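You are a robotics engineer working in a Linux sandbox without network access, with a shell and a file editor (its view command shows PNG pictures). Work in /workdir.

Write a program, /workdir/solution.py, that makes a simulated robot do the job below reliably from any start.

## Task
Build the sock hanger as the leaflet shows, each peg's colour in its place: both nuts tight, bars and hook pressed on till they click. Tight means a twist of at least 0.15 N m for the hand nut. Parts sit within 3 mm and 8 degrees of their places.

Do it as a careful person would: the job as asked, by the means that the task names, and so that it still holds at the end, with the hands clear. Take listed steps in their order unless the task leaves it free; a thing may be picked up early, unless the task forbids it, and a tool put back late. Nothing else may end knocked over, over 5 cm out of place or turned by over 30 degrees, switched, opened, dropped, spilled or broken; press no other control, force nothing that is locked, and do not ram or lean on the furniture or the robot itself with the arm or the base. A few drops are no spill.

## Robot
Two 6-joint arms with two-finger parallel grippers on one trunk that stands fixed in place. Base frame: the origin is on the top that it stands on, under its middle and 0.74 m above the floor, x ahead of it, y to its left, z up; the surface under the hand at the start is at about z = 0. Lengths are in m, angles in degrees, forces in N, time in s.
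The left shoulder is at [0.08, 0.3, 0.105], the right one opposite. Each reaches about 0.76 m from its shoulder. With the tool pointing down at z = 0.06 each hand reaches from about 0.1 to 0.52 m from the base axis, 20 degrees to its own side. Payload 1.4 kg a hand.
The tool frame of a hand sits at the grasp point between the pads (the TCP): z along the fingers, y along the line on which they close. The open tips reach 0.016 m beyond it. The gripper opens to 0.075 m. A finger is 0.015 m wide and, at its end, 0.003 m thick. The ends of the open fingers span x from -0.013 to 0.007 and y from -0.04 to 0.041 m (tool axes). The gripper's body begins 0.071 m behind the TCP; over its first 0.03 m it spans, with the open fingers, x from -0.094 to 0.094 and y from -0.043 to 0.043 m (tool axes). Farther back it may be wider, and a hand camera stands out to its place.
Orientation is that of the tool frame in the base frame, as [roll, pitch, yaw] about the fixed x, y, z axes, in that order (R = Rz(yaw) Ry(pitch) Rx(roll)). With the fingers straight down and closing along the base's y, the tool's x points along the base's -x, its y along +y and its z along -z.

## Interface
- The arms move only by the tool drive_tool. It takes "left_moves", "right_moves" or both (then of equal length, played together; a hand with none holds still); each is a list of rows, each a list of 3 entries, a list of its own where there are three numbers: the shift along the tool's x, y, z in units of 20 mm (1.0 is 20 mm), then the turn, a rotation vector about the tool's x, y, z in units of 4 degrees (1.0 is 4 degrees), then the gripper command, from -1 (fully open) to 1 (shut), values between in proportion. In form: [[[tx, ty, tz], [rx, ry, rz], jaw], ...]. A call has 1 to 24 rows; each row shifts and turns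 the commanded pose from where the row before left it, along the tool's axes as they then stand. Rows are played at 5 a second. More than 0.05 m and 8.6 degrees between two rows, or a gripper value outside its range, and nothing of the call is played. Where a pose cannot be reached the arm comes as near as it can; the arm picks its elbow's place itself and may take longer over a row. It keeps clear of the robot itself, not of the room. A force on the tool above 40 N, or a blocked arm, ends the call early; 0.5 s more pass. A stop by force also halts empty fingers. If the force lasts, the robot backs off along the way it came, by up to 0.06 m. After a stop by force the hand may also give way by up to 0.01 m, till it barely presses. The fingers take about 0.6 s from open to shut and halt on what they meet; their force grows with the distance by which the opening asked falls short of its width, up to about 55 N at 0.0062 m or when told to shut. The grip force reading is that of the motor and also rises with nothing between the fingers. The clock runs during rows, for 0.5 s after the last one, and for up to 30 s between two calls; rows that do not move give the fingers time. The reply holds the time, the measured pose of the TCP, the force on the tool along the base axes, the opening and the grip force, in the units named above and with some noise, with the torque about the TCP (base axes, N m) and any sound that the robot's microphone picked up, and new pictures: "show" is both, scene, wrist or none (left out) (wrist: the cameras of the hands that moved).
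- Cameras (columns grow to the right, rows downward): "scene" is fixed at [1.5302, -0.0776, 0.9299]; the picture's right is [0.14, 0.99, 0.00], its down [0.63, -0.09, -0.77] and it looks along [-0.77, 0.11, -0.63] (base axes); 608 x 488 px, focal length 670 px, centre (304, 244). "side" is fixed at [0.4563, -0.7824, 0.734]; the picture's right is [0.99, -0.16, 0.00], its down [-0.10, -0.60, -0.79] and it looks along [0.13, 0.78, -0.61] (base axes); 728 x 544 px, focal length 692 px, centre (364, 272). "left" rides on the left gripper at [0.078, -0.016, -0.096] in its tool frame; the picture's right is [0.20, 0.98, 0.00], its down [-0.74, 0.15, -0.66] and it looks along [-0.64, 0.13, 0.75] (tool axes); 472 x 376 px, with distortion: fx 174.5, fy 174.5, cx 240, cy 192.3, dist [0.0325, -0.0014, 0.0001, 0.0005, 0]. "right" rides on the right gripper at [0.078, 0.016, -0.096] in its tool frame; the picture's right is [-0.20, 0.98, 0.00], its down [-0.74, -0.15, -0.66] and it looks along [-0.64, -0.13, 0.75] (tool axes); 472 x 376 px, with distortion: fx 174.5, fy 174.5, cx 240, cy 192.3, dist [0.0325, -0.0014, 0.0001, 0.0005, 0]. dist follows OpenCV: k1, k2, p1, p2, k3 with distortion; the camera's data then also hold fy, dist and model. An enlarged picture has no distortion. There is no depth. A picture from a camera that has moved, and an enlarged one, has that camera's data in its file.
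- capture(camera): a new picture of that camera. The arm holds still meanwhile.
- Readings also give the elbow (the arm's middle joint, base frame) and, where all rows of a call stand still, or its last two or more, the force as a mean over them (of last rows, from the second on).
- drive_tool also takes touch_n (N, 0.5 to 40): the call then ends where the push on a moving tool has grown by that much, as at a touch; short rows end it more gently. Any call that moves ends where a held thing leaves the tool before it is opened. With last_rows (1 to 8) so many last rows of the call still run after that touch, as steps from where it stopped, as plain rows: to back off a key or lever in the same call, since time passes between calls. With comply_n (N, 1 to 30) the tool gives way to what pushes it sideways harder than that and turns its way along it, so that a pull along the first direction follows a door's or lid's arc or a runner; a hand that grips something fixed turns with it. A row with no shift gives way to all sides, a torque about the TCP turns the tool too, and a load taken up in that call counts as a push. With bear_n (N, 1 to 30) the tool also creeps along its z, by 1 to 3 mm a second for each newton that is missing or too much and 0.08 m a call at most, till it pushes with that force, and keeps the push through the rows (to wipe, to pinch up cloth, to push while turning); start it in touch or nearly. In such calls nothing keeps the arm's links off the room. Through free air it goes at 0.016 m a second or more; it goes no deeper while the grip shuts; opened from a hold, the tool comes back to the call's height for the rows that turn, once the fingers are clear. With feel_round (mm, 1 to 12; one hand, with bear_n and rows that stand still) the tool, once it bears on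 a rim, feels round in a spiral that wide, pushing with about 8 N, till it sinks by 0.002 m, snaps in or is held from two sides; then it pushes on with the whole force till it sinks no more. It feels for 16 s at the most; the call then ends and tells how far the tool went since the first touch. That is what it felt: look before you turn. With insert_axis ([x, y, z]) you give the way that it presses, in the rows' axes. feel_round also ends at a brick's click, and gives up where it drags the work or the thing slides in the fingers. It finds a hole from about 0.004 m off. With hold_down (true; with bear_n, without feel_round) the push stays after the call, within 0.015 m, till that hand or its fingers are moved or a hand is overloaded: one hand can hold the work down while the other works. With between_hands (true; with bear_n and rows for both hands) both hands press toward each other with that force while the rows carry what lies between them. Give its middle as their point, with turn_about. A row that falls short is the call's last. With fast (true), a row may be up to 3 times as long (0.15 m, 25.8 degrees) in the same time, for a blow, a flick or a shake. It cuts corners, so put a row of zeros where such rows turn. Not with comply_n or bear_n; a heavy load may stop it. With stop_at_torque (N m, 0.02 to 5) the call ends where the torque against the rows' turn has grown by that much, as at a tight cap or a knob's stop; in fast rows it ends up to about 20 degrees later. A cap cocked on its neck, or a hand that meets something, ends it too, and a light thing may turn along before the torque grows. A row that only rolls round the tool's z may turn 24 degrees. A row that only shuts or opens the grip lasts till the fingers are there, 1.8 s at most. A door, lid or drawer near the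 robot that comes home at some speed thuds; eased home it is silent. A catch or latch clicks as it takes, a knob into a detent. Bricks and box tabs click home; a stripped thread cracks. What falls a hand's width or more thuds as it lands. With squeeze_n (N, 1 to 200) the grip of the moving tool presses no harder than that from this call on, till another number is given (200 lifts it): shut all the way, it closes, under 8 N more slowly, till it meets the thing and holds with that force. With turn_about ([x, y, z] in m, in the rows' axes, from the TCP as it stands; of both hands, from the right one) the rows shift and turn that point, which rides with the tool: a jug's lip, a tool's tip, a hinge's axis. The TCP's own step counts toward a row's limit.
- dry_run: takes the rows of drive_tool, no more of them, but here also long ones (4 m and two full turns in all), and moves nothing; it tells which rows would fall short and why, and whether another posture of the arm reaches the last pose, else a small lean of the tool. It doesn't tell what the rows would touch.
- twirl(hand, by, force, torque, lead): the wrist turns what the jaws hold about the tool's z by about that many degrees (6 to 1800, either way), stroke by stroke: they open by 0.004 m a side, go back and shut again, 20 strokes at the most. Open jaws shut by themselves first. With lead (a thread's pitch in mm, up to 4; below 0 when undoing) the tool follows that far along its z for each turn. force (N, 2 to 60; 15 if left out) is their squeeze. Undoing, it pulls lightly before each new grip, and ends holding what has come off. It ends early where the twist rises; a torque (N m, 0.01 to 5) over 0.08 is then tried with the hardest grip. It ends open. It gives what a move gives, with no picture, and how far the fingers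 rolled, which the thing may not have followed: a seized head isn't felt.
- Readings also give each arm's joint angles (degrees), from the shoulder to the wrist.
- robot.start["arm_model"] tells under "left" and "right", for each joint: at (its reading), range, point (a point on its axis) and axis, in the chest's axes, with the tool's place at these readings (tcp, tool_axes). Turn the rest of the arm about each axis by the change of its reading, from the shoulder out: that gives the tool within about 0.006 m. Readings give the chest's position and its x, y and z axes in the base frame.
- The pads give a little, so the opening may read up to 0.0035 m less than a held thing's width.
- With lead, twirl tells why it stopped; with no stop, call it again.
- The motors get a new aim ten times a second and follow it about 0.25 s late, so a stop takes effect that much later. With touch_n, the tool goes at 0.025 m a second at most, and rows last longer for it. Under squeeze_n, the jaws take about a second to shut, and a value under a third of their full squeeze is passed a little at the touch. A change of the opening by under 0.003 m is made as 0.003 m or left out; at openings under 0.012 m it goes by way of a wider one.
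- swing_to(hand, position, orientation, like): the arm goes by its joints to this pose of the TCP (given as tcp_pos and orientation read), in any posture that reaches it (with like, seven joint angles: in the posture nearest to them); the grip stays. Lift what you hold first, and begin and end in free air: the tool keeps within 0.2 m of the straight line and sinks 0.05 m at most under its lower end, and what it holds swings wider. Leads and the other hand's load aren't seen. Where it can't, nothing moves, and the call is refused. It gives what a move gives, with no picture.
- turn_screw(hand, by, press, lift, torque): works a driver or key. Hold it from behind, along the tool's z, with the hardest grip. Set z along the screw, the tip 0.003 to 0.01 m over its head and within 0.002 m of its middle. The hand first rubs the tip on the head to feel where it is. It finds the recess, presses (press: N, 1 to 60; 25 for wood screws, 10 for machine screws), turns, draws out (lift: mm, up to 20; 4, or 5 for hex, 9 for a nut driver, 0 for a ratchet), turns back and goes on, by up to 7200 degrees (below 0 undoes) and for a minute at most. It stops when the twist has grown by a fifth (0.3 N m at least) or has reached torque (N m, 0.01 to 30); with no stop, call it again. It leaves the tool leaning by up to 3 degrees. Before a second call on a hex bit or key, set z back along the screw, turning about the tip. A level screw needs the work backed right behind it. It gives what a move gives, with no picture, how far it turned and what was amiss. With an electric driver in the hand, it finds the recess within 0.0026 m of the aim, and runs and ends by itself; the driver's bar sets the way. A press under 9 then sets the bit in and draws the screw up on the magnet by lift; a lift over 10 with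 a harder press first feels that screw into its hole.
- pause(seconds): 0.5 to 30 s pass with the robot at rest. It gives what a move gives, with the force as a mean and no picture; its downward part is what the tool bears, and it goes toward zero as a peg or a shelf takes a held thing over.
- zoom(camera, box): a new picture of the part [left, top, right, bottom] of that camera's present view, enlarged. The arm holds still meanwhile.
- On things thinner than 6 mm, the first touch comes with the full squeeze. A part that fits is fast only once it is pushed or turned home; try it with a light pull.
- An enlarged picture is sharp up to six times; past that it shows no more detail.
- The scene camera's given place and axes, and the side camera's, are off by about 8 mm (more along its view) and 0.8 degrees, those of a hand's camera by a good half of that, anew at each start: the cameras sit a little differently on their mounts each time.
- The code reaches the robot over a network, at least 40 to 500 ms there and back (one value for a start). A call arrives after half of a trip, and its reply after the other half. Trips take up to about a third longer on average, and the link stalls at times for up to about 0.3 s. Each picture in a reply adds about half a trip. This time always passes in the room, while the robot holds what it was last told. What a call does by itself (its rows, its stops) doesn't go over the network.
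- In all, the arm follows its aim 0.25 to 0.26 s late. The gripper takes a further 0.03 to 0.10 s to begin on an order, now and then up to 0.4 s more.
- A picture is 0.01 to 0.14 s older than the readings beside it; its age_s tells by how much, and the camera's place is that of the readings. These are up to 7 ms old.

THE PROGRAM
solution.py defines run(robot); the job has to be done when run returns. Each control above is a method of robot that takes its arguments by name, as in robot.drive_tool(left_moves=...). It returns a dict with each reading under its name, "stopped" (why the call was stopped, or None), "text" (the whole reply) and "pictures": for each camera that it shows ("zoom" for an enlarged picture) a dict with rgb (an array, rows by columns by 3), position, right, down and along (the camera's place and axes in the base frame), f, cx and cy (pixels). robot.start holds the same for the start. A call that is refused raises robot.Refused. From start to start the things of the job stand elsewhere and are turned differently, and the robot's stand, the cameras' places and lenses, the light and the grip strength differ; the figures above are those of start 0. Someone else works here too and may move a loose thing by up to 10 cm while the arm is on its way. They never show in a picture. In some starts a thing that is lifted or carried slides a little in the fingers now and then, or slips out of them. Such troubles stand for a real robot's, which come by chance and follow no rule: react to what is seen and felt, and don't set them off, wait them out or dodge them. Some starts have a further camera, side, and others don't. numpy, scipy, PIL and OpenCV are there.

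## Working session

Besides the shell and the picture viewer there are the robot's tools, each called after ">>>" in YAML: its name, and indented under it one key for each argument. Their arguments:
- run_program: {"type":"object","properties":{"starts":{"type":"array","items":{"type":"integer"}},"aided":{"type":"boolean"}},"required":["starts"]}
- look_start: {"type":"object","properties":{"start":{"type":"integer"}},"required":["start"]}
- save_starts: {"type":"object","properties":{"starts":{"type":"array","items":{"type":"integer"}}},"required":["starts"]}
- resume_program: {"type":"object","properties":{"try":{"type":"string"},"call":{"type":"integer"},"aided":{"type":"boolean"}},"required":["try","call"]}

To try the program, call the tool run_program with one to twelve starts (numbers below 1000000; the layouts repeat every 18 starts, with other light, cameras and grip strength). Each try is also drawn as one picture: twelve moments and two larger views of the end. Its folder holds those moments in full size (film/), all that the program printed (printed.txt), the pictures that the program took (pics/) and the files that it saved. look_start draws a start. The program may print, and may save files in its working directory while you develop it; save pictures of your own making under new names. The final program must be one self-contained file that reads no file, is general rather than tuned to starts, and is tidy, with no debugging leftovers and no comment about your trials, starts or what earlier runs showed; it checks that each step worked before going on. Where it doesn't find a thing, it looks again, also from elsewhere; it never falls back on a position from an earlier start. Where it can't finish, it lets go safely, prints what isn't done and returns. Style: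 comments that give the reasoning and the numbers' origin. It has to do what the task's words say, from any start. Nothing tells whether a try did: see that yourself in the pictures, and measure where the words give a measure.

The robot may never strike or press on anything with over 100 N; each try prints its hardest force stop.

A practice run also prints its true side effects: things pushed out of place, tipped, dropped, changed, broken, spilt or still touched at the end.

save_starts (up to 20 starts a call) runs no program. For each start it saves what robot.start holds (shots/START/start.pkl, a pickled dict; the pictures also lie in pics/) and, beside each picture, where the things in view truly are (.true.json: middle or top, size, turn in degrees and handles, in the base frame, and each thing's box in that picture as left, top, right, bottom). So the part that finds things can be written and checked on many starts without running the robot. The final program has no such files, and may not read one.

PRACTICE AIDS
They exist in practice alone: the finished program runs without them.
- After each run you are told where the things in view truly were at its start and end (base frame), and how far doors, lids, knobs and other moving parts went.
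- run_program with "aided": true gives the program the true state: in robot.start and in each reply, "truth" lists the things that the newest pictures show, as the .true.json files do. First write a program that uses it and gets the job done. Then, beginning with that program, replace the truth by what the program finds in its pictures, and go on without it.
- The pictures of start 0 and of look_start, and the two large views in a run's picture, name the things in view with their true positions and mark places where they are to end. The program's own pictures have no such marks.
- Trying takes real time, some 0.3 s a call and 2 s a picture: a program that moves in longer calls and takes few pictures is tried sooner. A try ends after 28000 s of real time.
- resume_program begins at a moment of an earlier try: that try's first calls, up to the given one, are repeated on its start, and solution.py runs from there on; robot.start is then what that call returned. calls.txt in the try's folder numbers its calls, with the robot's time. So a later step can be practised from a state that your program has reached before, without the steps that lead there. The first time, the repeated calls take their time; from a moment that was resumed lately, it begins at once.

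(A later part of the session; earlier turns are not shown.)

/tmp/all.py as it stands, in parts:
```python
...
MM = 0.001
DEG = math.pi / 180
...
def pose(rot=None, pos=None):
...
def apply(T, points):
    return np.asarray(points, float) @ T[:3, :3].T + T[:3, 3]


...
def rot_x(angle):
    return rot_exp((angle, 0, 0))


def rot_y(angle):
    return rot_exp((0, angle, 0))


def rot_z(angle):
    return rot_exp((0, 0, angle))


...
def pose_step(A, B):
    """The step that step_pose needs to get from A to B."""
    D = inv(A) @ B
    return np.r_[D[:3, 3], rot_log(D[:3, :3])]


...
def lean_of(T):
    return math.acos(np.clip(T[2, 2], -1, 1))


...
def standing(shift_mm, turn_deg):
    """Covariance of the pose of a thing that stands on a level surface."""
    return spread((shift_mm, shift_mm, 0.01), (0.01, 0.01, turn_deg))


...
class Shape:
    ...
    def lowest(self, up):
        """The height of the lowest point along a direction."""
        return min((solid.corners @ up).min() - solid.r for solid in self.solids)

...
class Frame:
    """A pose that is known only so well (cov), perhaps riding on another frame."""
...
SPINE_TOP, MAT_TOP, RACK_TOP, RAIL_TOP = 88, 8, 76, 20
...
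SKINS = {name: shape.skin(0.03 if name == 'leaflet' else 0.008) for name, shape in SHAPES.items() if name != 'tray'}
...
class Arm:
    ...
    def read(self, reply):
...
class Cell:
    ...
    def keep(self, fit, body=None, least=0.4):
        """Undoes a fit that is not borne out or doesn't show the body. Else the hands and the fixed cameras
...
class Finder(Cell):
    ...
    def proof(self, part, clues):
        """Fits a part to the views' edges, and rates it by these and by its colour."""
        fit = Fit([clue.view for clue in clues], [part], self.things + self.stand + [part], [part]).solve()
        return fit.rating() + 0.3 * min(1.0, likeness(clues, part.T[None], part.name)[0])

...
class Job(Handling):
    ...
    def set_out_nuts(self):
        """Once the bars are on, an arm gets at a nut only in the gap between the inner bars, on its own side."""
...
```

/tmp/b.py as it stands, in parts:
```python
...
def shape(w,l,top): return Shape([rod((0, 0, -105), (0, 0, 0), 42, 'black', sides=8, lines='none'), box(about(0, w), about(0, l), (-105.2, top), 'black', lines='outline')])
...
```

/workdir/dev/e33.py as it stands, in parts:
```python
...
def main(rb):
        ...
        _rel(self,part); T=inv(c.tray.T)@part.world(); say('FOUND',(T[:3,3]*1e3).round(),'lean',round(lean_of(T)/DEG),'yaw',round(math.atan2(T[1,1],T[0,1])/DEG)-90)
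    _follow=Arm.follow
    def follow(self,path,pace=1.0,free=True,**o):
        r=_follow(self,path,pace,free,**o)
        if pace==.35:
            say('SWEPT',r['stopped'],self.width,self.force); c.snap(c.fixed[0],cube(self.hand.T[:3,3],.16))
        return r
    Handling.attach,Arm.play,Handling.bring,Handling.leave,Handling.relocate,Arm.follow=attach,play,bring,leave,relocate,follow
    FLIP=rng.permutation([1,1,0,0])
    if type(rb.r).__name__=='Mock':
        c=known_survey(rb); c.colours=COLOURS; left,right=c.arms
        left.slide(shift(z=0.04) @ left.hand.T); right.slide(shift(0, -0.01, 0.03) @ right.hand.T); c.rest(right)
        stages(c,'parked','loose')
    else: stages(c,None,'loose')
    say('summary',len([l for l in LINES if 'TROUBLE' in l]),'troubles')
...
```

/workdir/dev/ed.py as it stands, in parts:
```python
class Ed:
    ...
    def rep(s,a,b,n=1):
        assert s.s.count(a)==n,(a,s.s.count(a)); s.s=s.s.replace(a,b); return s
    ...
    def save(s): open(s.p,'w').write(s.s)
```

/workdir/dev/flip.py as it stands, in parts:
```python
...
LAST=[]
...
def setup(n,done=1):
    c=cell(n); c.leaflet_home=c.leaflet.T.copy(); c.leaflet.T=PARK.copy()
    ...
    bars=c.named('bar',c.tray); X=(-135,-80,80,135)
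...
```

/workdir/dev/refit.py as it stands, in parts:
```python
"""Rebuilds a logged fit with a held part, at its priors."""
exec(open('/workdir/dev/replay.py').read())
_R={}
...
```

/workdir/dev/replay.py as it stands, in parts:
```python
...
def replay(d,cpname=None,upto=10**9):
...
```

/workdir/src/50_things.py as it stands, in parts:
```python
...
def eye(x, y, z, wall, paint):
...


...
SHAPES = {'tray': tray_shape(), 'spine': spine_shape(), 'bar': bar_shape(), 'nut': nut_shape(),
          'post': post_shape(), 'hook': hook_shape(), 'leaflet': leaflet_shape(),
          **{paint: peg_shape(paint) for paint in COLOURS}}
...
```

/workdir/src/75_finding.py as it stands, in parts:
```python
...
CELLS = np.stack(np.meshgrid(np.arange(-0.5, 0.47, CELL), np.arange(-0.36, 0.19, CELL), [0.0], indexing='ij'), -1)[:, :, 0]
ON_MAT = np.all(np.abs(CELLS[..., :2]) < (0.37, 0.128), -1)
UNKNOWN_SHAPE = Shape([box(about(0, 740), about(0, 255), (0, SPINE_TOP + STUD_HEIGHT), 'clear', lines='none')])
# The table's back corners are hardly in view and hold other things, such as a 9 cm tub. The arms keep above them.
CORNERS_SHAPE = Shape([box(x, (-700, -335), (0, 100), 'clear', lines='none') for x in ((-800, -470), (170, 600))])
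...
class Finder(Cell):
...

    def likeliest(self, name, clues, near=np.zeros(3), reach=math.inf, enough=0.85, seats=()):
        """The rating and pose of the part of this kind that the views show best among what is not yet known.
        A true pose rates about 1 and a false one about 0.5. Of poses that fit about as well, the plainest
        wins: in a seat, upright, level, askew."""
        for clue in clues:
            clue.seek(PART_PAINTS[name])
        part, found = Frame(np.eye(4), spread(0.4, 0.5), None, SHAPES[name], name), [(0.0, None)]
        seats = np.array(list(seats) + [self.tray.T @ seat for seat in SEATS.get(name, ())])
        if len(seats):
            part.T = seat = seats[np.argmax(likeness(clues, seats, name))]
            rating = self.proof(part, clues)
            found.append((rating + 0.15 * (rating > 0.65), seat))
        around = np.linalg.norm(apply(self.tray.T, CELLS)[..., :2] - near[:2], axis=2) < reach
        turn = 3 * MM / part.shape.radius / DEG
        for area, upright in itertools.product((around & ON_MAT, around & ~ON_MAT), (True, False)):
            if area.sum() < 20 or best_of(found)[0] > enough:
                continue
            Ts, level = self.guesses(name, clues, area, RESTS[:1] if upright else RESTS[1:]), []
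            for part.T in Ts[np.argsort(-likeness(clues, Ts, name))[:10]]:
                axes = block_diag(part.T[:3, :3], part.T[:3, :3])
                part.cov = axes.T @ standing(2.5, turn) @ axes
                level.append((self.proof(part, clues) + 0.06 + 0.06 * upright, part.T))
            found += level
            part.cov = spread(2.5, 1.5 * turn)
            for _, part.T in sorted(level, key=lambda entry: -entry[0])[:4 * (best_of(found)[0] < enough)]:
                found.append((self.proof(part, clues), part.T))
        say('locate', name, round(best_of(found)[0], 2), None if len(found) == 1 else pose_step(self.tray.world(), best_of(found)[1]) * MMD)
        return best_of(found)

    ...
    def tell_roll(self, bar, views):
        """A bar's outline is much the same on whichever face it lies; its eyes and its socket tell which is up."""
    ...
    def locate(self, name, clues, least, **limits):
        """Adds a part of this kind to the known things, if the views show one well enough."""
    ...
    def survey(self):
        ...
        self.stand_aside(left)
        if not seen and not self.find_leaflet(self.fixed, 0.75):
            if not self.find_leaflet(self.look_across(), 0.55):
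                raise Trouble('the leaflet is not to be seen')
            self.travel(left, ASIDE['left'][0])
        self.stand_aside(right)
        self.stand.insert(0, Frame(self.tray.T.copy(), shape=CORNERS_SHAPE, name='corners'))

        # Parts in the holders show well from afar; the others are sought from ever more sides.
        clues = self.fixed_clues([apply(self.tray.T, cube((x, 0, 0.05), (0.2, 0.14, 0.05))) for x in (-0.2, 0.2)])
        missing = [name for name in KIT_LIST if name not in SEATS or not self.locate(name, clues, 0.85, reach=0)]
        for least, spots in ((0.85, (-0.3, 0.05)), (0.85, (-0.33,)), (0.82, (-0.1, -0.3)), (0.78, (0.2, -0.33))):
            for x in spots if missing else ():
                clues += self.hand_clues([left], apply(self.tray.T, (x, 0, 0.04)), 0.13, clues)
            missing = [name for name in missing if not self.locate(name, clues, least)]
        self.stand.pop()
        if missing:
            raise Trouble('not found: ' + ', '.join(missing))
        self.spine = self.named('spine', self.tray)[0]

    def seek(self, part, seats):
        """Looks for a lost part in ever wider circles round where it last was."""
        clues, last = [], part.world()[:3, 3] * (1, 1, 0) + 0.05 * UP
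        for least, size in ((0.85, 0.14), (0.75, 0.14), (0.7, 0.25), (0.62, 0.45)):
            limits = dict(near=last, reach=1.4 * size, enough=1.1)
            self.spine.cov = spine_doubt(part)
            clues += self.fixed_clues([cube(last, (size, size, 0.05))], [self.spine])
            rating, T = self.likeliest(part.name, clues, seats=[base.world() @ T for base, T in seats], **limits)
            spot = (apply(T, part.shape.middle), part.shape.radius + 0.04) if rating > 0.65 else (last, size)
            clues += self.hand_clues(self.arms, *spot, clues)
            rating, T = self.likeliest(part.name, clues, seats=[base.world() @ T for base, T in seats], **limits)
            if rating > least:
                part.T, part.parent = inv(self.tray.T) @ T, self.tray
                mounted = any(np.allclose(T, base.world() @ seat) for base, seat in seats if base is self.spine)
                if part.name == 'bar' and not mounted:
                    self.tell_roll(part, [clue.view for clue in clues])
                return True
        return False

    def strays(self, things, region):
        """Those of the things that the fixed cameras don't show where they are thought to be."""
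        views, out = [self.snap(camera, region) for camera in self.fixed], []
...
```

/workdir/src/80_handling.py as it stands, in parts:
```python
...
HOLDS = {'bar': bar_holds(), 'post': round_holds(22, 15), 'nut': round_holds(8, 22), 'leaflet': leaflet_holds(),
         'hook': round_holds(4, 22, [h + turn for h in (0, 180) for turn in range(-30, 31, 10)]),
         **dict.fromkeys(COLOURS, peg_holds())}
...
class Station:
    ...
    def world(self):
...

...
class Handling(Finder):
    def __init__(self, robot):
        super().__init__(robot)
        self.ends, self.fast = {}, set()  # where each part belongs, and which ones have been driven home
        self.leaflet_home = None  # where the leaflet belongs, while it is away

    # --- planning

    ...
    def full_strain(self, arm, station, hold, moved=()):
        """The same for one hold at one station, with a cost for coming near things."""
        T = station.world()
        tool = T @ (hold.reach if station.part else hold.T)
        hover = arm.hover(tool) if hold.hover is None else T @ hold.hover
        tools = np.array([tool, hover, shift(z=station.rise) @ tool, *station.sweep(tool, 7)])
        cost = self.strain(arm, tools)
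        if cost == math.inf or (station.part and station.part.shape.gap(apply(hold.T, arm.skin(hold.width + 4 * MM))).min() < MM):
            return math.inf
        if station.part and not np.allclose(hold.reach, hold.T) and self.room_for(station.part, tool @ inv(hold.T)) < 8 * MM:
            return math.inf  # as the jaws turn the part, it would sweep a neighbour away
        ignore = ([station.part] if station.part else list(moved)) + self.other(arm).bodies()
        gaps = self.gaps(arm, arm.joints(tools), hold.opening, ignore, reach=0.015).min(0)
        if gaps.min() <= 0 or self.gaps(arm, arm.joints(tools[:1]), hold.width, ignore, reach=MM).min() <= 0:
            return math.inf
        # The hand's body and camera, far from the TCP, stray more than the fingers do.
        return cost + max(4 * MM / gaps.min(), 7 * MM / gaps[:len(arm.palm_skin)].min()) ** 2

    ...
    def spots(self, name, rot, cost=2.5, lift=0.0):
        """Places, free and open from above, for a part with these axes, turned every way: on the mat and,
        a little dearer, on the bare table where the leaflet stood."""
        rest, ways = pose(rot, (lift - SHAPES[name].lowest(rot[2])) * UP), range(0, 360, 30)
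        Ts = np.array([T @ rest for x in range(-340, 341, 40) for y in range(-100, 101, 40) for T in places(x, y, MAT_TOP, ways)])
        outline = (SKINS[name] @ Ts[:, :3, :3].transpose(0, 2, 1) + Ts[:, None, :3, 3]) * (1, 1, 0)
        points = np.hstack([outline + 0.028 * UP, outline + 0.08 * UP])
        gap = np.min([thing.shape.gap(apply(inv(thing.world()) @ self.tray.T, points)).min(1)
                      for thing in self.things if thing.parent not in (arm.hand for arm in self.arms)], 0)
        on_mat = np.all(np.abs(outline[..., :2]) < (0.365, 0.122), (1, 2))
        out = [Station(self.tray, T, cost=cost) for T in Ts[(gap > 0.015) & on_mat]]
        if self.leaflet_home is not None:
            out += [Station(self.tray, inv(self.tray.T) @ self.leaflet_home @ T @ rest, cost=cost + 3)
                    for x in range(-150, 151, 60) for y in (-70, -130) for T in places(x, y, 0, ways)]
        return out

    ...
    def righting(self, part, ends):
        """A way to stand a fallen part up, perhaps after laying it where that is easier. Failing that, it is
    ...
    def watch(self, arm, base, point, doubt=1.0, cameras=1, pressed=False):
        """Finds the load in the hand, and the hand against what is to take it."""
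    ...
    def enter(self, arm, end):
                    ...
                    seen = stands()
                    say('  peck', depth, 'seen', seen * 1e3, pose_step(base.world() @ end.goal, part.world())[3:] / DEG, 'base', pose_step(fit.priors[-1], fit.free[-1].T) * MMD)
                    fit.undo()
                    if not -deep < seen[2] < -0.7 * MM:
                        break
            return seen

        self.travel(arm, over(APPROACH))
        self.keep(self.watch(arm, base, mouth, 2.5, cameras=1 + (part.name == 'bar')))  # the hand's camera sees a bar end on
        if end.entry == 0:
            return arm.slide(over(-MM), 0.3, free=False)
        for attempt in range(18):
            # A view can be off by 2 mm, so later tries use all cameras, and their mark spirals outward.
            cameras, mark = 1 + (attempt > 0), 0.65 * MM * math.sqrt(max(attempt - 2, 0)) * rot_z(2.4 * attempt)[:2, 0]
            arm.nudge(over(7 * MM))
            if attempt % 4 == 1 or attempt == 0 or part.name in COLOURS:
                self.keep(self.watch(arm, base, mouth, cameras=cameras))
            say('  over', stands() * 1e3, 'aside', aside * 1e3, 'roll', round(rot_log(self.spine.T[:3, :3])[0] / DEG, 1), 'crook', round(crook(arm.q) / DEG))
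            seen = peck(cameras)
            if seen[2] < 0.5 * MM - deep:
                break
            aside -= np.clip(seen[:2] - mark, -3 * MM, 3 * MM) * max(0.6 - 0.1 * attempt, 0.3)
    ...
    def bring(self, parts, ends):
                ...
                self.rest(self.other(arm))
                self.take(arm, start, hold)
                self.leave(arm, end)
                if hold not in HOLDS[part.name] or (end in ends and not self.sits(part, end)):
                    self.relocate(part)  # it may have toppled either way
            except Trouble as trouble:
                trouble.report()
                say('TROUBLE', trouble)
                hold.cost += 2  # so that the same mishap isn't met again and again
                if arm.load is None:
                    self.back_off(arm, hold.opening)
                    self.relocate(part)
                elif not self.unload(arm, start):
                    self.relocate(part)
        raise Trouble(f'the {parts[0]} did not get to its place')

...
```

```bash
cd /workdir && export OMP_NUM_THREADS=1 OPENBLAS_NUM_THREADS=1; sed -n 60,66p src/50_things.py; cat > /tmp/n2.py <<'E'
exec(open('/workdir/dev/replay.py').read())
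c=replay('056_start10','parked')
_l=Finder.likeliest
cases=[]
def lk(self,name,clues,**k):
    r=_l(self,name,clues,**k)
    if name=='nut' and r[1] is not None:
        st=self.random.bit_generator.state
        part=Frame(r[1].copy(),None,None,SHAPES['nut'],'nut')
        mid=apply(r[1],part.shape.middle); out=[]
        for nm,rot in [('up',np.eye(3)),('down',rot_x(math.pi))]+[('%d'%a,rot_z(a*DEG)@rot_x(90*DEG)) for a in range(0,360,30)]:
            T=pose(rot,mid-rot@part.shape.middle); T[2,3]=.008-part.shape.lowest(rot[2])
            part.T=T; axes=block_diag(rot,rot); part.cov=axes.T@standing(4,10)@axes
            out.append((nm,round(self.proof(part,clues),2)))
        print('CASE',len(clues),round(r[0],2),round(lean_of(r[1])/DEG),out)
        self.random.bit_generator.state=st
    return r
Finder.likeliest=lk
try: c.set_out_nuts()
except End as e: print(e)
E
python3 /tmp/n2.py 2>&1 | grep -v "^\[[0-9]* [0-9]*s\]" | tail -50
```

```text
                  for (w0, z0), (w1, z1) in zip(widths, widths[1:])])


def nut_shape():
    return Shape([rod((0, 0, 0), (0, 0, 7), 7.1, 'steel'), rod((0, 0, 7), (0, 0, 21), 11, 'orange', sides=24),
                  rod((0, 0, 21), (0, 0, NUT_HEIGHT), 11, 'orange', 10.2, sides=24), hole(0, NUT_HEIGHT, 3)])

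Trying again, as the nut is not seen in the hand.
Trying again, as the nut is not seen in the hand.
CASE 2 1.0 0 [('up', 0.81), ('down', 0.7), ('0', 0.55), ('30', 0.67), ('60', 0.79), ('90', 0.64), ('120', 0.54), ('150', 0.58), ('180', 0.68), ('210', 0.66), ('240', 0.92), ('270', 0.93), ('300', 0.91), ('330', 0.59)]
CASE 3 0.87 0 [('up', 0.69), ('down', 0.68), ('0', 0.6), ('30', 0.57), ('60', 0.7), ('90', 0.76), ('120', 0.67), ('150', 0.56), ('180', 0.58), ('210', 0.66), ('240', 0.8), ('270', 0.81), ('300', 0.8), ('330', 0.54)]
Trying again, as the nut is not seen in the hand.
Trying again, as the nut is not seen in the hand.
Trying again, as the nut is not seen in the hand.
CASE 2 1.0 0 [('up', 0.76), ('down', 0.67), ('0', 0.61), ('30', 0.59), ('60', 0.78), ('90', 0.7), ('120', 0.61), ('150', 0.62), ('180', 0.72), ('210', 0.65), ('240', 0.94), ('270', 0.94), ('300', 0.94), ('330', 0.57)]
CASE 3 1.05 91 [('up', 0.66), ('down', 0.66), ('0', 0.57), ('30', 0.59), ('60', 0.69), ('90', 0.67), ('120', 0.7), ('150', 0.71), ('180', 0.66), ('210', 0.71), ('240', 0.87), ('270', 0.89), ('300', 0.87), ('330', 0.63)]
CASE 2 1.16 90 [('up', 0.71), ('down', np.float64(0.64)), ('0', np.float64(0.59)), ('30', np.float64(0.56)), ('60', np.float64(0.68)), ('90', 0.7), ('120', 0.65), ('150', 0.68), ('180', 0.68), ('210', 0.64), ('240', 0.51), ('270', np.float64(0.95)), ('300', np.float64(0.96)), ('330', np.float64(0.94))]
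CASE 3 1.17 90 [('up', 0.54), ('down', 0.59), ('0', np.float64(0.6)), ('30', np.float64(0.59)), ('60', np.float64(0.55)), ('90', 0.66), ('120', 0.59), ('150', 0.62), ('180', 0.62), ('210', 0.61), ('240', 0.56), ('270', np.float64(0.84)), ('300', np.float64(0.79)), ('330', np.float64(0.86))]
CASE 2 1.01 0 [('up', 0.71), ('down', 0.7), ('0', 0.64), ('30', 0.73), ('60', 0.75), ('90', 0.73), ('120', 0.6), ('150', 0.66), ('180', 0.72), ('210', 0.68), ('240', 0.83), ('270', 0.79), ('300', 0.79), ('330', 0.7)]
CASE 3 1.06 0 [('up', 0.94), ('down', 0.59), ('0', 0.56), ('30', 0.67), ('60', 0.65), ('90', 0.69), ('120', 0.55), ('150', 0.59), ('180', 0.59), ('210', 0.59), ('240', 0.67), ('270', 0.68), ('300', 0.65), ('330', 0.64)]
```

```bash
cd /workdir && cp -r src dev/src_056 && cat > /tmp/ed1.py <<'E'
import sys; sys.path.insert(0,'/workdir/dev')
from ed import Ed
e=Ed('src/75_finding.py')
e.rep("def likeliest(self, name, clues, near=np.zeros(3), reach=math.inf, enough=0.85, seats=()):",
      "def likeliest(self, name, clues, near=np.zeros(3), reach=math.inf, enough=0.85, seats=(), fallen=True):")
e.rep("itertools.product((around & ON_MAT, around & ~ON_MAT), (True, False)):",
      "itertools.product((around & ON_MAT, around & ~ON_MAT), (True, False)[:1 + fallen]):")
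e.rep("""        # Parts in the holders show well from afar; the others are sought from ever more sides.
""","""        # Parts in the holders show well from afar; the others are sought from ever more sides. A nut looks
        # much the same standing or lying, so a part is taken to have fallen over only if nothing else fits.
""")
e.rep("""if not self.locate(name, clues, least)]""","""if not self.locate(name, clues, least, fallen=least < 0.8)]""")
e.save()
e=Ed('src/80_handling.py')
e.rep("""        self.leaflet_home = None  # where the leaflet belongs, while it is away
""","""        self.leaflet_home = None  # where the leaflet belongs, while it is away
        self.mishaps = []  # poses of the tool at which the righting of a part went wrong
""")
e.rep("""        # The hand's body and camera, far from the TCP, stray more than the fingers do.
""","""        cost += 5 * sum(np.linalg.norm(pose_step(mishap, tool) / np.repeat((0.03, 30 * DEG), 3)) < 1 for mishap in self.mishaps)
        # The hand's body and camera, far from the TCP, stray more than the fingers do.
""")
e.rep("""        self.keep(self.watch(arm, base, mouth, 2.5, cameras=1 + (part.name == 'bar')))  # the hand's camera sees a bar end on
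""","""        try:
            self.keep(self.watch(arm, base, mouth, 2.5, cameras=1 + (part.name == 'bar')))  # the hand's camera sees a bar end on
        except Trouble:
            if not isinstance(end, Pivot):  # a bar that hangs steeply shows badly, but its foot needs no exact place
                raise
""")
e.rep("""                hold.cost += 2  # so that the same mishap isn't met again and again
                if arm.load is None:
""","""                hold.cost += 2  # so that the same mishap isn't met again and again
                if hold not in HOLDS[part.name]:
                    self.mishaps.append(start.world() @ hold.reach if arm.load is None else end.world() @ hold.T)
                if arm.load is None:
""")
e.save()
E
python3 /tmp/ed1.py && export OMP_NUM_THREADS=1 OPENBLAS_NUM_THREADS=1 && cat > /tmp/f9.py <<'E'
import sys; sys.argv=['x']
exec(open('/workdir/dev/flip.py').read().split("if __name__")[0])
for n,done,x,y,yaw in ((9,2,59,-316,80),(9,2,59,-316,170)):
  for corners in (1,0):
    c,bar,ends=setup(n,done)
    if not corners: c.stand.pop(0)
    bar.T=pose(rot_z(yaw*DEG)@rot_y(math.pi),(x*MM,y*MM,.014))
    t=time.process_time(); w=c.righting(bar,ends)
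    print(corners,'%.1fs'%(time.process_time()-t),'NONE' if len(w)==1 else (round(w[0],1),type(w[4]).__name__,LAST[2:]),flush=True)
E
python3 /tmp/f9.py; grep -n "FOUND\|DROP\|FLIP\|PIVOT\|plan bar" runs/056_start9/trace.txt | cut -c1-250 | tail -8
```

```text
1 3.6s (np.float32(15.7), 'Pivot', [np.float32(15.7), 299, [('right', [59.0, -316.0, 14.0], (39, -10), 115), ('right', [129.0, -232.0, 89.0], (71, 22), 118)]])
0 3.4s (np.float32(15.7), 'Pivot', [np.float32(15.7), 302, [('right', [59.0, -316.0, 14.0], (39, -10), 115), ('right', [129.0, -232.0, 89.0], (71, 22), 118)]])
1 2.5s (np.float32(16.4), 'Pivot', [np.float32(16.4), 127, [('right', [59.0, -316.0, 14.0], (27, 80), 141), ('right', [129.0, -232.0, 89.0], (83, 22), 131)]])
0 2.5s (np.float32(16.4), 'Pivot', [np.float32(16.4), 127, [('right', [59.0, -316.0, 14.0], (27, 80), 141), ('right', [129.0, -232.0, 89.0], (83, 22), 131)]])
179:[81 171s] FLIP
180:[81 171s] plan bar 13.4 157 [('right', [225.0, 0.0, 34.0], (45, 90), 57), ('right', [124.0, -323.0, 89.0], (65, -8), 112)]
184:[91 190s] PIVOT 70 90 [  62. -314.   -0.] 82
221:[116 228s] FOUND [  59. -316.   12.] lean 179 yaw 80
```

```bash
cd /workdir && export OMP_NUM_THREADS=1 OPENBLAS_NUM_THREADS=1 && sed -n 205,230p runs/056_start9/trace.txt | cut -c1-200; cat > /tmp/f9.py <<'E'
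import sys; sys.argv=['x']
exec(open('/workdir/dev/flip.py').read().split("if __name__")[0])
for z in (14,13,12,11):
  for lean in (0,1):
    c,bar,ends=setup(9,0)
    bar.T=pose(rot_z(80*DEG)@rot_y(math.pi+lean*DEG),(59*MM,-316*MM,z*MM))
    t=time.process_time(); w=c.righting(bar,ends)
    print(z,lean,'%.1fs'%(time.process_time()-t),'NONE' if len(w)==1 else (round(w[0],1),type(w[4]).__name__,LAST[2:]),flush=True)
E
python3 /tmp/f9.py; grep -h "FOUND" runs/056_start*/trace.txt | sed 's/.*FOUND//' | awk '{print}' | head -100 | column -c 200
```

```text
[109 216s] fit 157 0.00/0 nut:0.0,0.0(0.00/0) cpu0.0
[109 216s] fit 158 0.00/0 hook:0.0,0.0(0.00/0) cpu0.0
[109 216s] fit 159 0.00/0 post:0.0,0.0(0.00/0) cpu0.0
[109 216s] strays []
[110 216s] fit 160 1.00/35 cam:0.3,0.0 spine:0.0,0.0(0.00/0) cpu0.0
[111 216s] fit 161 1.00/41 cam:0.1,0.0 spine:0.0,0.0(0.00/0) cpu0.0
[111 216s] fit 162 0.87/143 bar:1.2,0.3(0.87/143) cpu0.0
[111 216s] locate bar 1.23 [  58.76 -315.86   -0.01    0.      0.     80.1 ]
[114 228s] fit 163 0.87/388 right:5.9,0.6 cpu0.1
[114 228s] fit 164 0.87/214 bar:1.5,0.4(0.87/214) cpu0.0
[114 228s] locate bar 1.27 [  58.76 -315.86   -0.01    0.      0.     80.1 ]
[116 228s] fit 165 0.83/444 bar:1.7,0.8(0.83/444) cpu0.1
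[116 228s] fit 166 0.76/405 bar:2.8,6.8(0.76/405) cpu0.1
[116 228s] fit 167 0.83/446 bar:1.9,0.8(0.83/446) cpu0.1
[116 228s] fit 168 0.76/398 bar:1.4,6.9(0.76/398) cpu0.1
[116 228s] roll [13.42 -4.73 19.52 -7.66]
[116 228s] FOUND [  59. -316.   12.] lean 179 yaw 80
[116 228s] "solution.py", line 2956, in run
    try: fn(rb)
         ~~^^^^
  File "solution.py", line 3095, in main
    else: stages(c,None,'loose')
          ~~~~~~^^^^^^^^^^^^^^^^
  File "solution.py", line 3038, in stages
    if n not in skip: t=time.process_time(); f(); checkpoint(c,n); say('cpu',round(time.process_time()-t))
                                             ~^^
14 0 3.6s (np.float32(15.7), 'Pivot', [np.float32(15.7), 303, [('right', [59.0, -316.0, 14.0], (39, -10), 115), ('right', [129.0, -232.0, 89.0], (71, 22), 118)]])
14 1 3.1s (np.float32(16.3), 'Pivot', [np.float32(16.3), 248, [('right', [59.0, -316.0, 14.0], (39, -11), 114), ('right', [129.0, -232.0, 89.0], (71, 22), 118)]])
13 0 2.7s (np.float32(19.5), 'Pivot', [np.float32(19.5), 223, [('right', [59.0, -316.0, 13.0], (39, -10), 115), ('right', [129.0, -232.0, 89.0], (71, 22), 118)]])
13 1 4.1s (np.float32(21.5), 'Pivot', [np.float32(21.5), 565, [('right', [59.0, -316.0, 13.0], (39, -11), 114), ('right', [129.0, -232.0, 89.0], (71, 22), 118)]])
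12 0 6.5s (np.float32(53.8), 'Pivot', [np.float32(53.8), 1278, [('right', [59.0, -316.0, 12.0], (39, -10), 115), ('right', [129.0, -232.0, 89.0], (71, 22), 118)]])
12 1 18.9s (np.float32(162.4), 'Station', [np.float32(162.4), 2139, [('right', [59.0, -316.0, 12.0], (36, 171), 123), ('right', [3.0, -306.0, 16.0], (36, 163), 111)]])
11 0 17.3s NONE
11 1 17.8s NONEbash: column: command not found
```

```bash
cd /workdir && cat > /tmp/ed2.py <<'E'
import sys; sys.path.insert(0,'/workdir/dev')
from ed import Ed
e=Ed('src/75_finding.py')
e.rep("""                    self.tell_roll(part, [clue.view for clue in clues])
                return True
""","""                    self.tell_roll(part, [clue.view for clue in clues])
                skin = apply(part.T, SKINS[part.name])  # a fit can sink it into the ground, where no finger could follow
                ground = MAT_TOP * MM * np.all(np.abs(skin[:, :2]) < MAT_MIDST, 1)
                part.T[2, 3] += max(0.0, np.max(ground - skin[:, 2]))
                return True
""")
e.rep("""ON_MAT = np.all(np.abs(CELLS[..., :2]) < (0.37, 0.128), -1)
""","""ON_MAT = np.all(np.abs(CELLS[..., :2]) < (0.37, 0.128), -1)
MAT_MIDST = (0.365, 0.122)  # half its size, less some 5 mm
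""")
e.save()
e=Ed('src/80_handling.py')
e.rep("np.abs(outline[..., :2]) < (0.365, 0.122)","np.abs(outline[..., :2]) < MAT_MIDST")
e.save()
E
python3 /tmp/ed2.py; grep -n "def skin" -A14 src/20_shape.py; grep -n "def lowest" -A5 src/20_shape.py; cat dev/e29.py; source dev/tv.sh; tv 056_start7 140 300 200 | grep -v "strays\|tray \[" | head -60
```

```text
121:    def skin(self, spacing):
122-        """Points on the surface, about `spacing` apart, the corners among them."""
123-        points = []
124-        for solid in self.solids:
125-            low, high = np.split(solid.corners, 2)
126-            count = int(np.linalg.norm(high - low, axis=1).max() / spacing) + 2
127-            rings = [low + t * (high - low) for t in np.linspace(0, 1, count)]
128-            for cap in (low, high):
129-                count = int(np.linalg.norm(cap - cap.mean(0), axis=1).max() / spacing) + 2
130-                rings += [cap.mean(0) + t * (cap - cap.mean(0)) for t in np.linspace(0, 1, count)[:-1]]
131-            for ring in rings:
132-                for a, b in zip(ring, np.roll(ring, 1, 0)):
133-                    points.append(np.linspace(a, b, int(np.linalg.norm(b - a) / spacing) + 1, endpoint=False))
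134-        points = np.concatenate(points)
135-        points = points[np.argsort(-np.linalg.norm(points - self.middle, axis=1))]
117:    def lowest(self, up):
118-        """The height of the lowest point along a direction."""
119-        return min((solid.corners @ up).min() - solid.r for solid in self.solids)
120-
121-    def skin(self, spacing):
122-        """Points on the surface, about `spacing` apart, the corners among them."""
# full run with deliberate drops, to exercise the recovery
def main(rb):
    c=Job(rb); rb.cell=c
    rng=np.random.default_rng(int(abs(sum(rb.start['right_tcp_pos'])*1e5))+SEED); state={'jaw':None,'done':set()}
    P={'bar':.3,'post':.4,'nut':.3,'hook':.7,'blue':.4,'yellow':.4,'red':.4}
    _attach=Handling.attach; _play=Arm.play; _bring=Handling.bring; _tighten=Job.tighten
    def attach(self,arm,part,hold):
        _attach(self,arm,part,hold)
        if id(part) not in state['done'] and rng.random()<P.get(part.name,0):
            state[id(part)]=(arm.hand.T[:3,3].copy(),rng.uniform(*((.05,.13) if part.name in COLOURS else (.025,.1))))
        state['done'].add(id(part))
    class R:
        Refused=rb.Refused
        def __init__(s,k,jaw): s.k,s.jaw=k,jaw
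        def swing_to(s,**kw): return rb.swing_to(**kw)
        def drive_tool(s,**kw):
            for key in kw:
                if key.endswith('_moves'):
                    for row in kw[key][-2:]: row[2]=s.jaw
            return rb.drive_tool(**kw)
    def play(self,aims,**o):
        p=self.load; doom=state.get(id(p)); aims=list(aims)
        if doom and len(aims)>1:
            d=np.linalg.norm((self.base()@self.kin.tool(np.array([q+self.bend(q) for q in aims])))[:,:3,3]-doom[0],axis=1)
            if d.max()>doom[1]:
                k=int(np.argmax(d>doom[1])); del state[id(p)]; jaw=1-2*(self.held+.012)/FULL_OPENING
                self.robot=R(k,jaw)
                try: _play(self,aims[:k+2],**o)
                finally: self.robot=rb
                self.jaw=jaw; self.load=None; p.T,p.parent=p.world(),ROOM; self.bear()
                say('DROP',p.name,round(doom[1]*1e3),(pose_step(c.tray.T,p.T)[:3]*1e3).round())
                raise Trouble(f'the {p.name} was let fall')
        return _play(self,aims,**o)
    def bring(self,parts,ends):
        try: return _bring(self,parts,ends)
        except Trouble as t:
            say('LOST',t)
            if parts[0].name not in COLOURS: raise
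    def tighten(self,nut):
        if real: return _tighten(self,nut)
        self.fast.add(nut)
    real=rng.random()<.5
    Handling.attach,Arm.play,Handling.bring,Job.tighten=attach,play,bring,tighten
    N='ready read parked staged loose bars post nut1 nut2 blue yellow red over back hook end'.split()
    if type(rb.r).__name__=='Mock':
        c=known_survey(rb); c.colours=COLOURS; left,right=c.arms; N=N[2:]
        left.slide(shift(z=0.04) @ left.hand.T); right.slide(shift(0, -0.01, 0.03) @ right.hand.T); c.rest(right)
    for n in N:
        try: stages(c,n,n)
        except Trouble as t:
            say('GAVE UP',n,t)
            if n in('ready','read','parked','loose'): raise
    say('summary',[l.split('] ')[1][:40] for l in LINES if 'DROP' in l or 'LOST' in l or 'GAVE' in l])
SEED=0
run=guarded(main,1)
[140 213s] fit 244 0.75/789 BAD[0.38, 0.93, 0.97, 0.53] x5 right:5.1,0.7 cam:0.4,0.0 cam:2.6,0.0 bar:2.3,3.7(0.75/554) cpu1.4
[140 213s] TROUBLE the bar is not seen in the hand
[140 213s] TROUBLE2 there is no place to leave the bar
[154 238s] fit 297 0.49/184 BAD[0.56, 0.52, 0.21] bar:10.3,0.2(0.49/184) cpu0.1
[156 238s] roll [10.67 -4.19 14.97 -0.71]
[156 238s] FOUND [ 119. -138.   19.] lean 166 yaw -79
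[156 238s] plan bar 26.5 626 [('right', [119.0, -138.0, 19.0], (38, 30), 110), ('right', [76.0, -207.0, 89.0], (76, 28), 123)]
[164 260s]   grip [0.79 0.21 0.13]
[167 264s] PIVOT 70 90 [  21. -237.    0.] 118
[172 271s] fit 304 0.76/646 BAD[0.36, 0.82, 0.97] right:1.3,0.4 cam:0.5,0.0 cam:0.5,0.0 bar:1.4,3.0(0.72/495) cpu0.2
[175 271s] fit 315 0.75/642 BAD[0.36, 0.8, 0.97] right:1.3,0.4 cam:0.4,0.0 cam:0.8,0.0 bar:1.4,2.9(0.73/492) cpu0.2
[179 276s] fit 316 0.75/644 BAD[0.39, 0.79, 0.96] x5 right:1.5,0.4 cam:0.6,0.0 cam:1.1,0.0 bar:1.6,3.1(0.73/495) cpu1.0
[181 276s] fit 318 0.75/643 BAD[0.35, 0.83, 0.97] x5 right:1.3,0.4 cam:0.2,0.0 cam:0.8,0.0 bar:1.4,2.9(0.73/494) cpu1.0
[182 276s] fit 319 0.71/789 BAD[0.42, 0.81, 0.96, 0.49] x5 right:4.7,0.6 cam:0.7,0.0 cam:1.5,0.0 bar:2.8,3.0(0.70/551) cpu1.3
[182 276s] TROUBLE the bar is not seen in the hand
[182 276s] TROUBLE2 there is no place to leave the bar
[192 293s] fit 350 0.19/202 BAD[0.23, 0.15] bar:0.4,1.0(0.19/202) cpu0.0
[195 303s] fit 408 0.18/229 BAD[0.19, 0.17, 0.17] bar:0.5,1.1(0.18/229) cpu0.0
[197 303s] fit 467 0.17/418 BAD[0.23, 0.13, 0.24, 0.21, 0.1] bar:0.2,1.6(0.17/418) cpu0.1
[201 331s] fit 525 0.17/464 BAD[0.19, 0.15, 0.23, 0.19, 0.11, 0.27] bar:0.5,1.4(0.17/464) cpu0.1
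[203 331s] fit 582 0.46/490 BAD[0.55, 0.55, 0.11, 0.55, 0.57, 0.21, 0.42, 0.49] bar:4.3,14.4(0.46/490) cpu0.1
[203 331s] roll [14.88 -1.64  9.34  3.89]
[203 331s] FOUND [-199.   30.    9.] lean 0 yaw -216
[203 331s] plan bar 4.9 344 [('left', [-199.0, 30.0, 9.0], (3, -126), 62), ('left', [-134.0, -0.0, 92.0], (3, 93), 53)]
[206 361s] TROUBLE the bar is not where it was
[214 364s] fit 609 0.43/146 BAD[0.42, 0.44] bar:5.2,1.6(0.43/146) cpu0.0
[218 379s] fit 665 0.36/165 BAD[0.5, 0.49, 0.0] bar:0.5,0.7(0.36/165) cpu0.0
[220 379s] fit 724 0.43/285 BAD[0.54, 0.49, 0.0, 0.54, 0.48] bar:0.2,0.5(0.43/285) cpu0.1
[223 402s] fit 782 0.40/327 BAD[0.52, 0.51, 0.0, 0.54, 0.49, 0.17] bar:0.2,0.6(0.40/327) cpu0.1
[225 402s] fit 839 0.45/624 BAD[0.59, 0.47, 0.16, 0.68, 0.38, 0.04, 0.49, 0.37] bar:7.3,18.4(0.45/624) cpu0.2
[225 402s] roll [ 3.45  4.26 -0.98  1.09]
[225 402s] FOUND [-126.   52.   94.] lean 75 yaw -34
[225 402s] plan bar 17.8 636 [('left', [-126.0, 52.0, 94.0], (23, 18), 57), ('left', [-218.0, -229.0, 17.0], (18, -35), 93), ('right', [-218.0, -229.0, 17.0], (51, 145), 135), ('right', [-134.0, -0.0,
[232 432s]   grip [0.27 1.18 0.59]
[234 435s] TROUBLE the jaws did not close on the bar
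[242 437s] fit 866 0.34/138 BAD[0.19, 0.48] bar:2.7,0.2(0.34/138) cpu0.0
[245 447s] fit 923 0.47/184 BAD[0.46, 0.75, 0.04] bar:0.5,0.8(0.47/184) cpu0.0
[247 447s] fit 980 0.46/414 BAD[0.57, 0.57, 0.06, 0.43, 0.55] bar:5.2,2.7(0.46/414) cpu0.1
[247 447s] roll [ 2.87  0.7  -1.79  3.76]
[247 447s] FOUND [-126.   47.   79.] lean 19 yaw -33
[247 447s] plan bar 2.3 70 [('left', [-126.0, 47.0, 79.0], (35, 29), 94), ('left', [-134.0, 0.0, 92.0], (35, 90), 55)]
[253 460s]   grip [ 0.68  0.24 -0.77]
[260 467s] fit 988 0.14/65 BAD[0.14] x3 left:0.2,0.1 cam:0.1,0.0 cam:0.0,0.0 bar:0.3,0.2(0.14/65) spine:0.0,0.0(0.00/0) cpu0.1
[263 467s] fit 999 0.12/48 BAD[0.12] x3 left:0.5,0.2 cam:0.1,0.0 cam:0.1,0.0 bar:1.5,0.5(0.12/48) spine:0.2,0.0(0.00/0) cpu0.1
[263 467s] TROUBLE the bar is not seen in the hand
[264 482s] STOPPED drive_tool stopped in row 21 (left hand): the force on the tool passed its limit at 43 N (the readings are from after the stop); the commanded pose is now the measured one
[267 491s] TROUBLE2 the left arm was stopped: stopped in row 21 (left hand): the force on the tool passed its limit at 43 N (the readings are from after the stop); the commanded pose is now the measur
[269 497s] STOPPED drive_tool stopped in row 5 (left hand): the force on the tool changed by as much as was asked; the commanded pose now lies on the row's line, as far along as the tool got
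[278 500s] fit 1028 0.06/141 BAD[0.06, 0.07] bar:0.5,1.0(0.06/141) cpu0.0
[281 510s] fit 1086 0.05/188 BAD[0.05, 0.01, 0.1] bar:0.4,0.8(0.05/188) cpu0.0
[283 510s] fit 1145 0.07/340 BAD[0.06, 0.04, 0.1, 0.07, 0.08] bar:0.6,1.2(0.07/340) cpu0.1
[286 531s] fit 1203 0.08/405 BAD[0.09, 0.01, 0.14, 0.12, 0.06, 0.07] bar:0.4,0.5(0.08/405) cpu0.1
[288 531s] fit 1262 0.07/488 BAD[0.06, 0.06, 0.1, 0.06, 0.09, 0.04, 0.11, 0.07] bar:1.0,1.3(0.07/488) cpu0.1
[291 563s] fit 1320 0.08/522 BAD[0.08, 0.07, 0.08, 0.09, 0.09, 0.09, 0.09, 0.07, 0.17] bar:0.7,1.2(0.08/522) cpu0.1
[293 563s] fit 1377 0.41/653 BAD[0.48, 0.53, 0.23, 0.41, 0.51, 0.08, 0.49, 0.56, 0.0, 0.31, 0.47] bar:10.9,2.7(0.41/653) cpu0.2
[293 563s] roll [11.36 15.39 -0.61 14.55]
[293 563s] FOUND [-131.   50.   24.] lean 79 yaw -236
[293 563s] plan bar 20.6 845 [('left', [-131.0, 50.0, 24.0], (16, 77), 36), ('left', [-219.0, -288.0, 14.0], (16, 105), 69), ('right', [-219.0, -288.0, 14.0], (52, 71), 134), ('right', [-134.0, 1.0, 9
```

```bash
cd /workdir && export OMP_NUM_THREADS=1 OPENBLAS_NUM_THREADS=1 && cat dev/build.sh && cat dev/e32.py && dev/build.sh dev/e32.py && timeout 550 python3 dev/mock.py 2>&1 | tail -8
```

```text
#!/bin/bash
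# build.sh [experiment.py [checkpoint.pkl]]
cd /workdir
if [ -n "$1" ]; then cat src/*.py dev/hooks.py "$1" > solution.py; else cat src/*.py | grep -v '^\s*say(' > solution.py; fi
if [ -n "$2" ]; then echo "CHECKPOINT='$(base64 -w0 $2)'" >> solution.py; fi
def main(rb):
    c=Job(rb); rb.cell=c
    try: stages(c)
    except Exception:
        say(traceback.format_exc()[-500:]); checkpoint(c,'fail'); c.give_up()
run=guarded(main,1)
[49 38s] checkpoint fail
mock ok: calls 50 pictures 33 time 44 cpu 24.7
```

```bash
cd /workdir && export OMP_NUM_THREADS=1 OPENBLAS_NUM_THREADS=1 && python3 - <<'E'
import re
s=open('dev/e33.py').read()
# the deliberate flip is only done on bars within reach
s=s.replace("FLIP=rng.permutation([1,1,0,0])","FLIP=rng.permutation([1,1,0,0]); FLIP=[FLIP[0] or FLIP[3],FLIP[1],FLIP[2],0]")
open('dev/e34.py','w').write(s)
E
dev/build.sh dev/e34.py && python3 -c "import ast;ast.parse(open('solution.py').read())" && cp -r src dev/src_057
```

```text
(no output)
```

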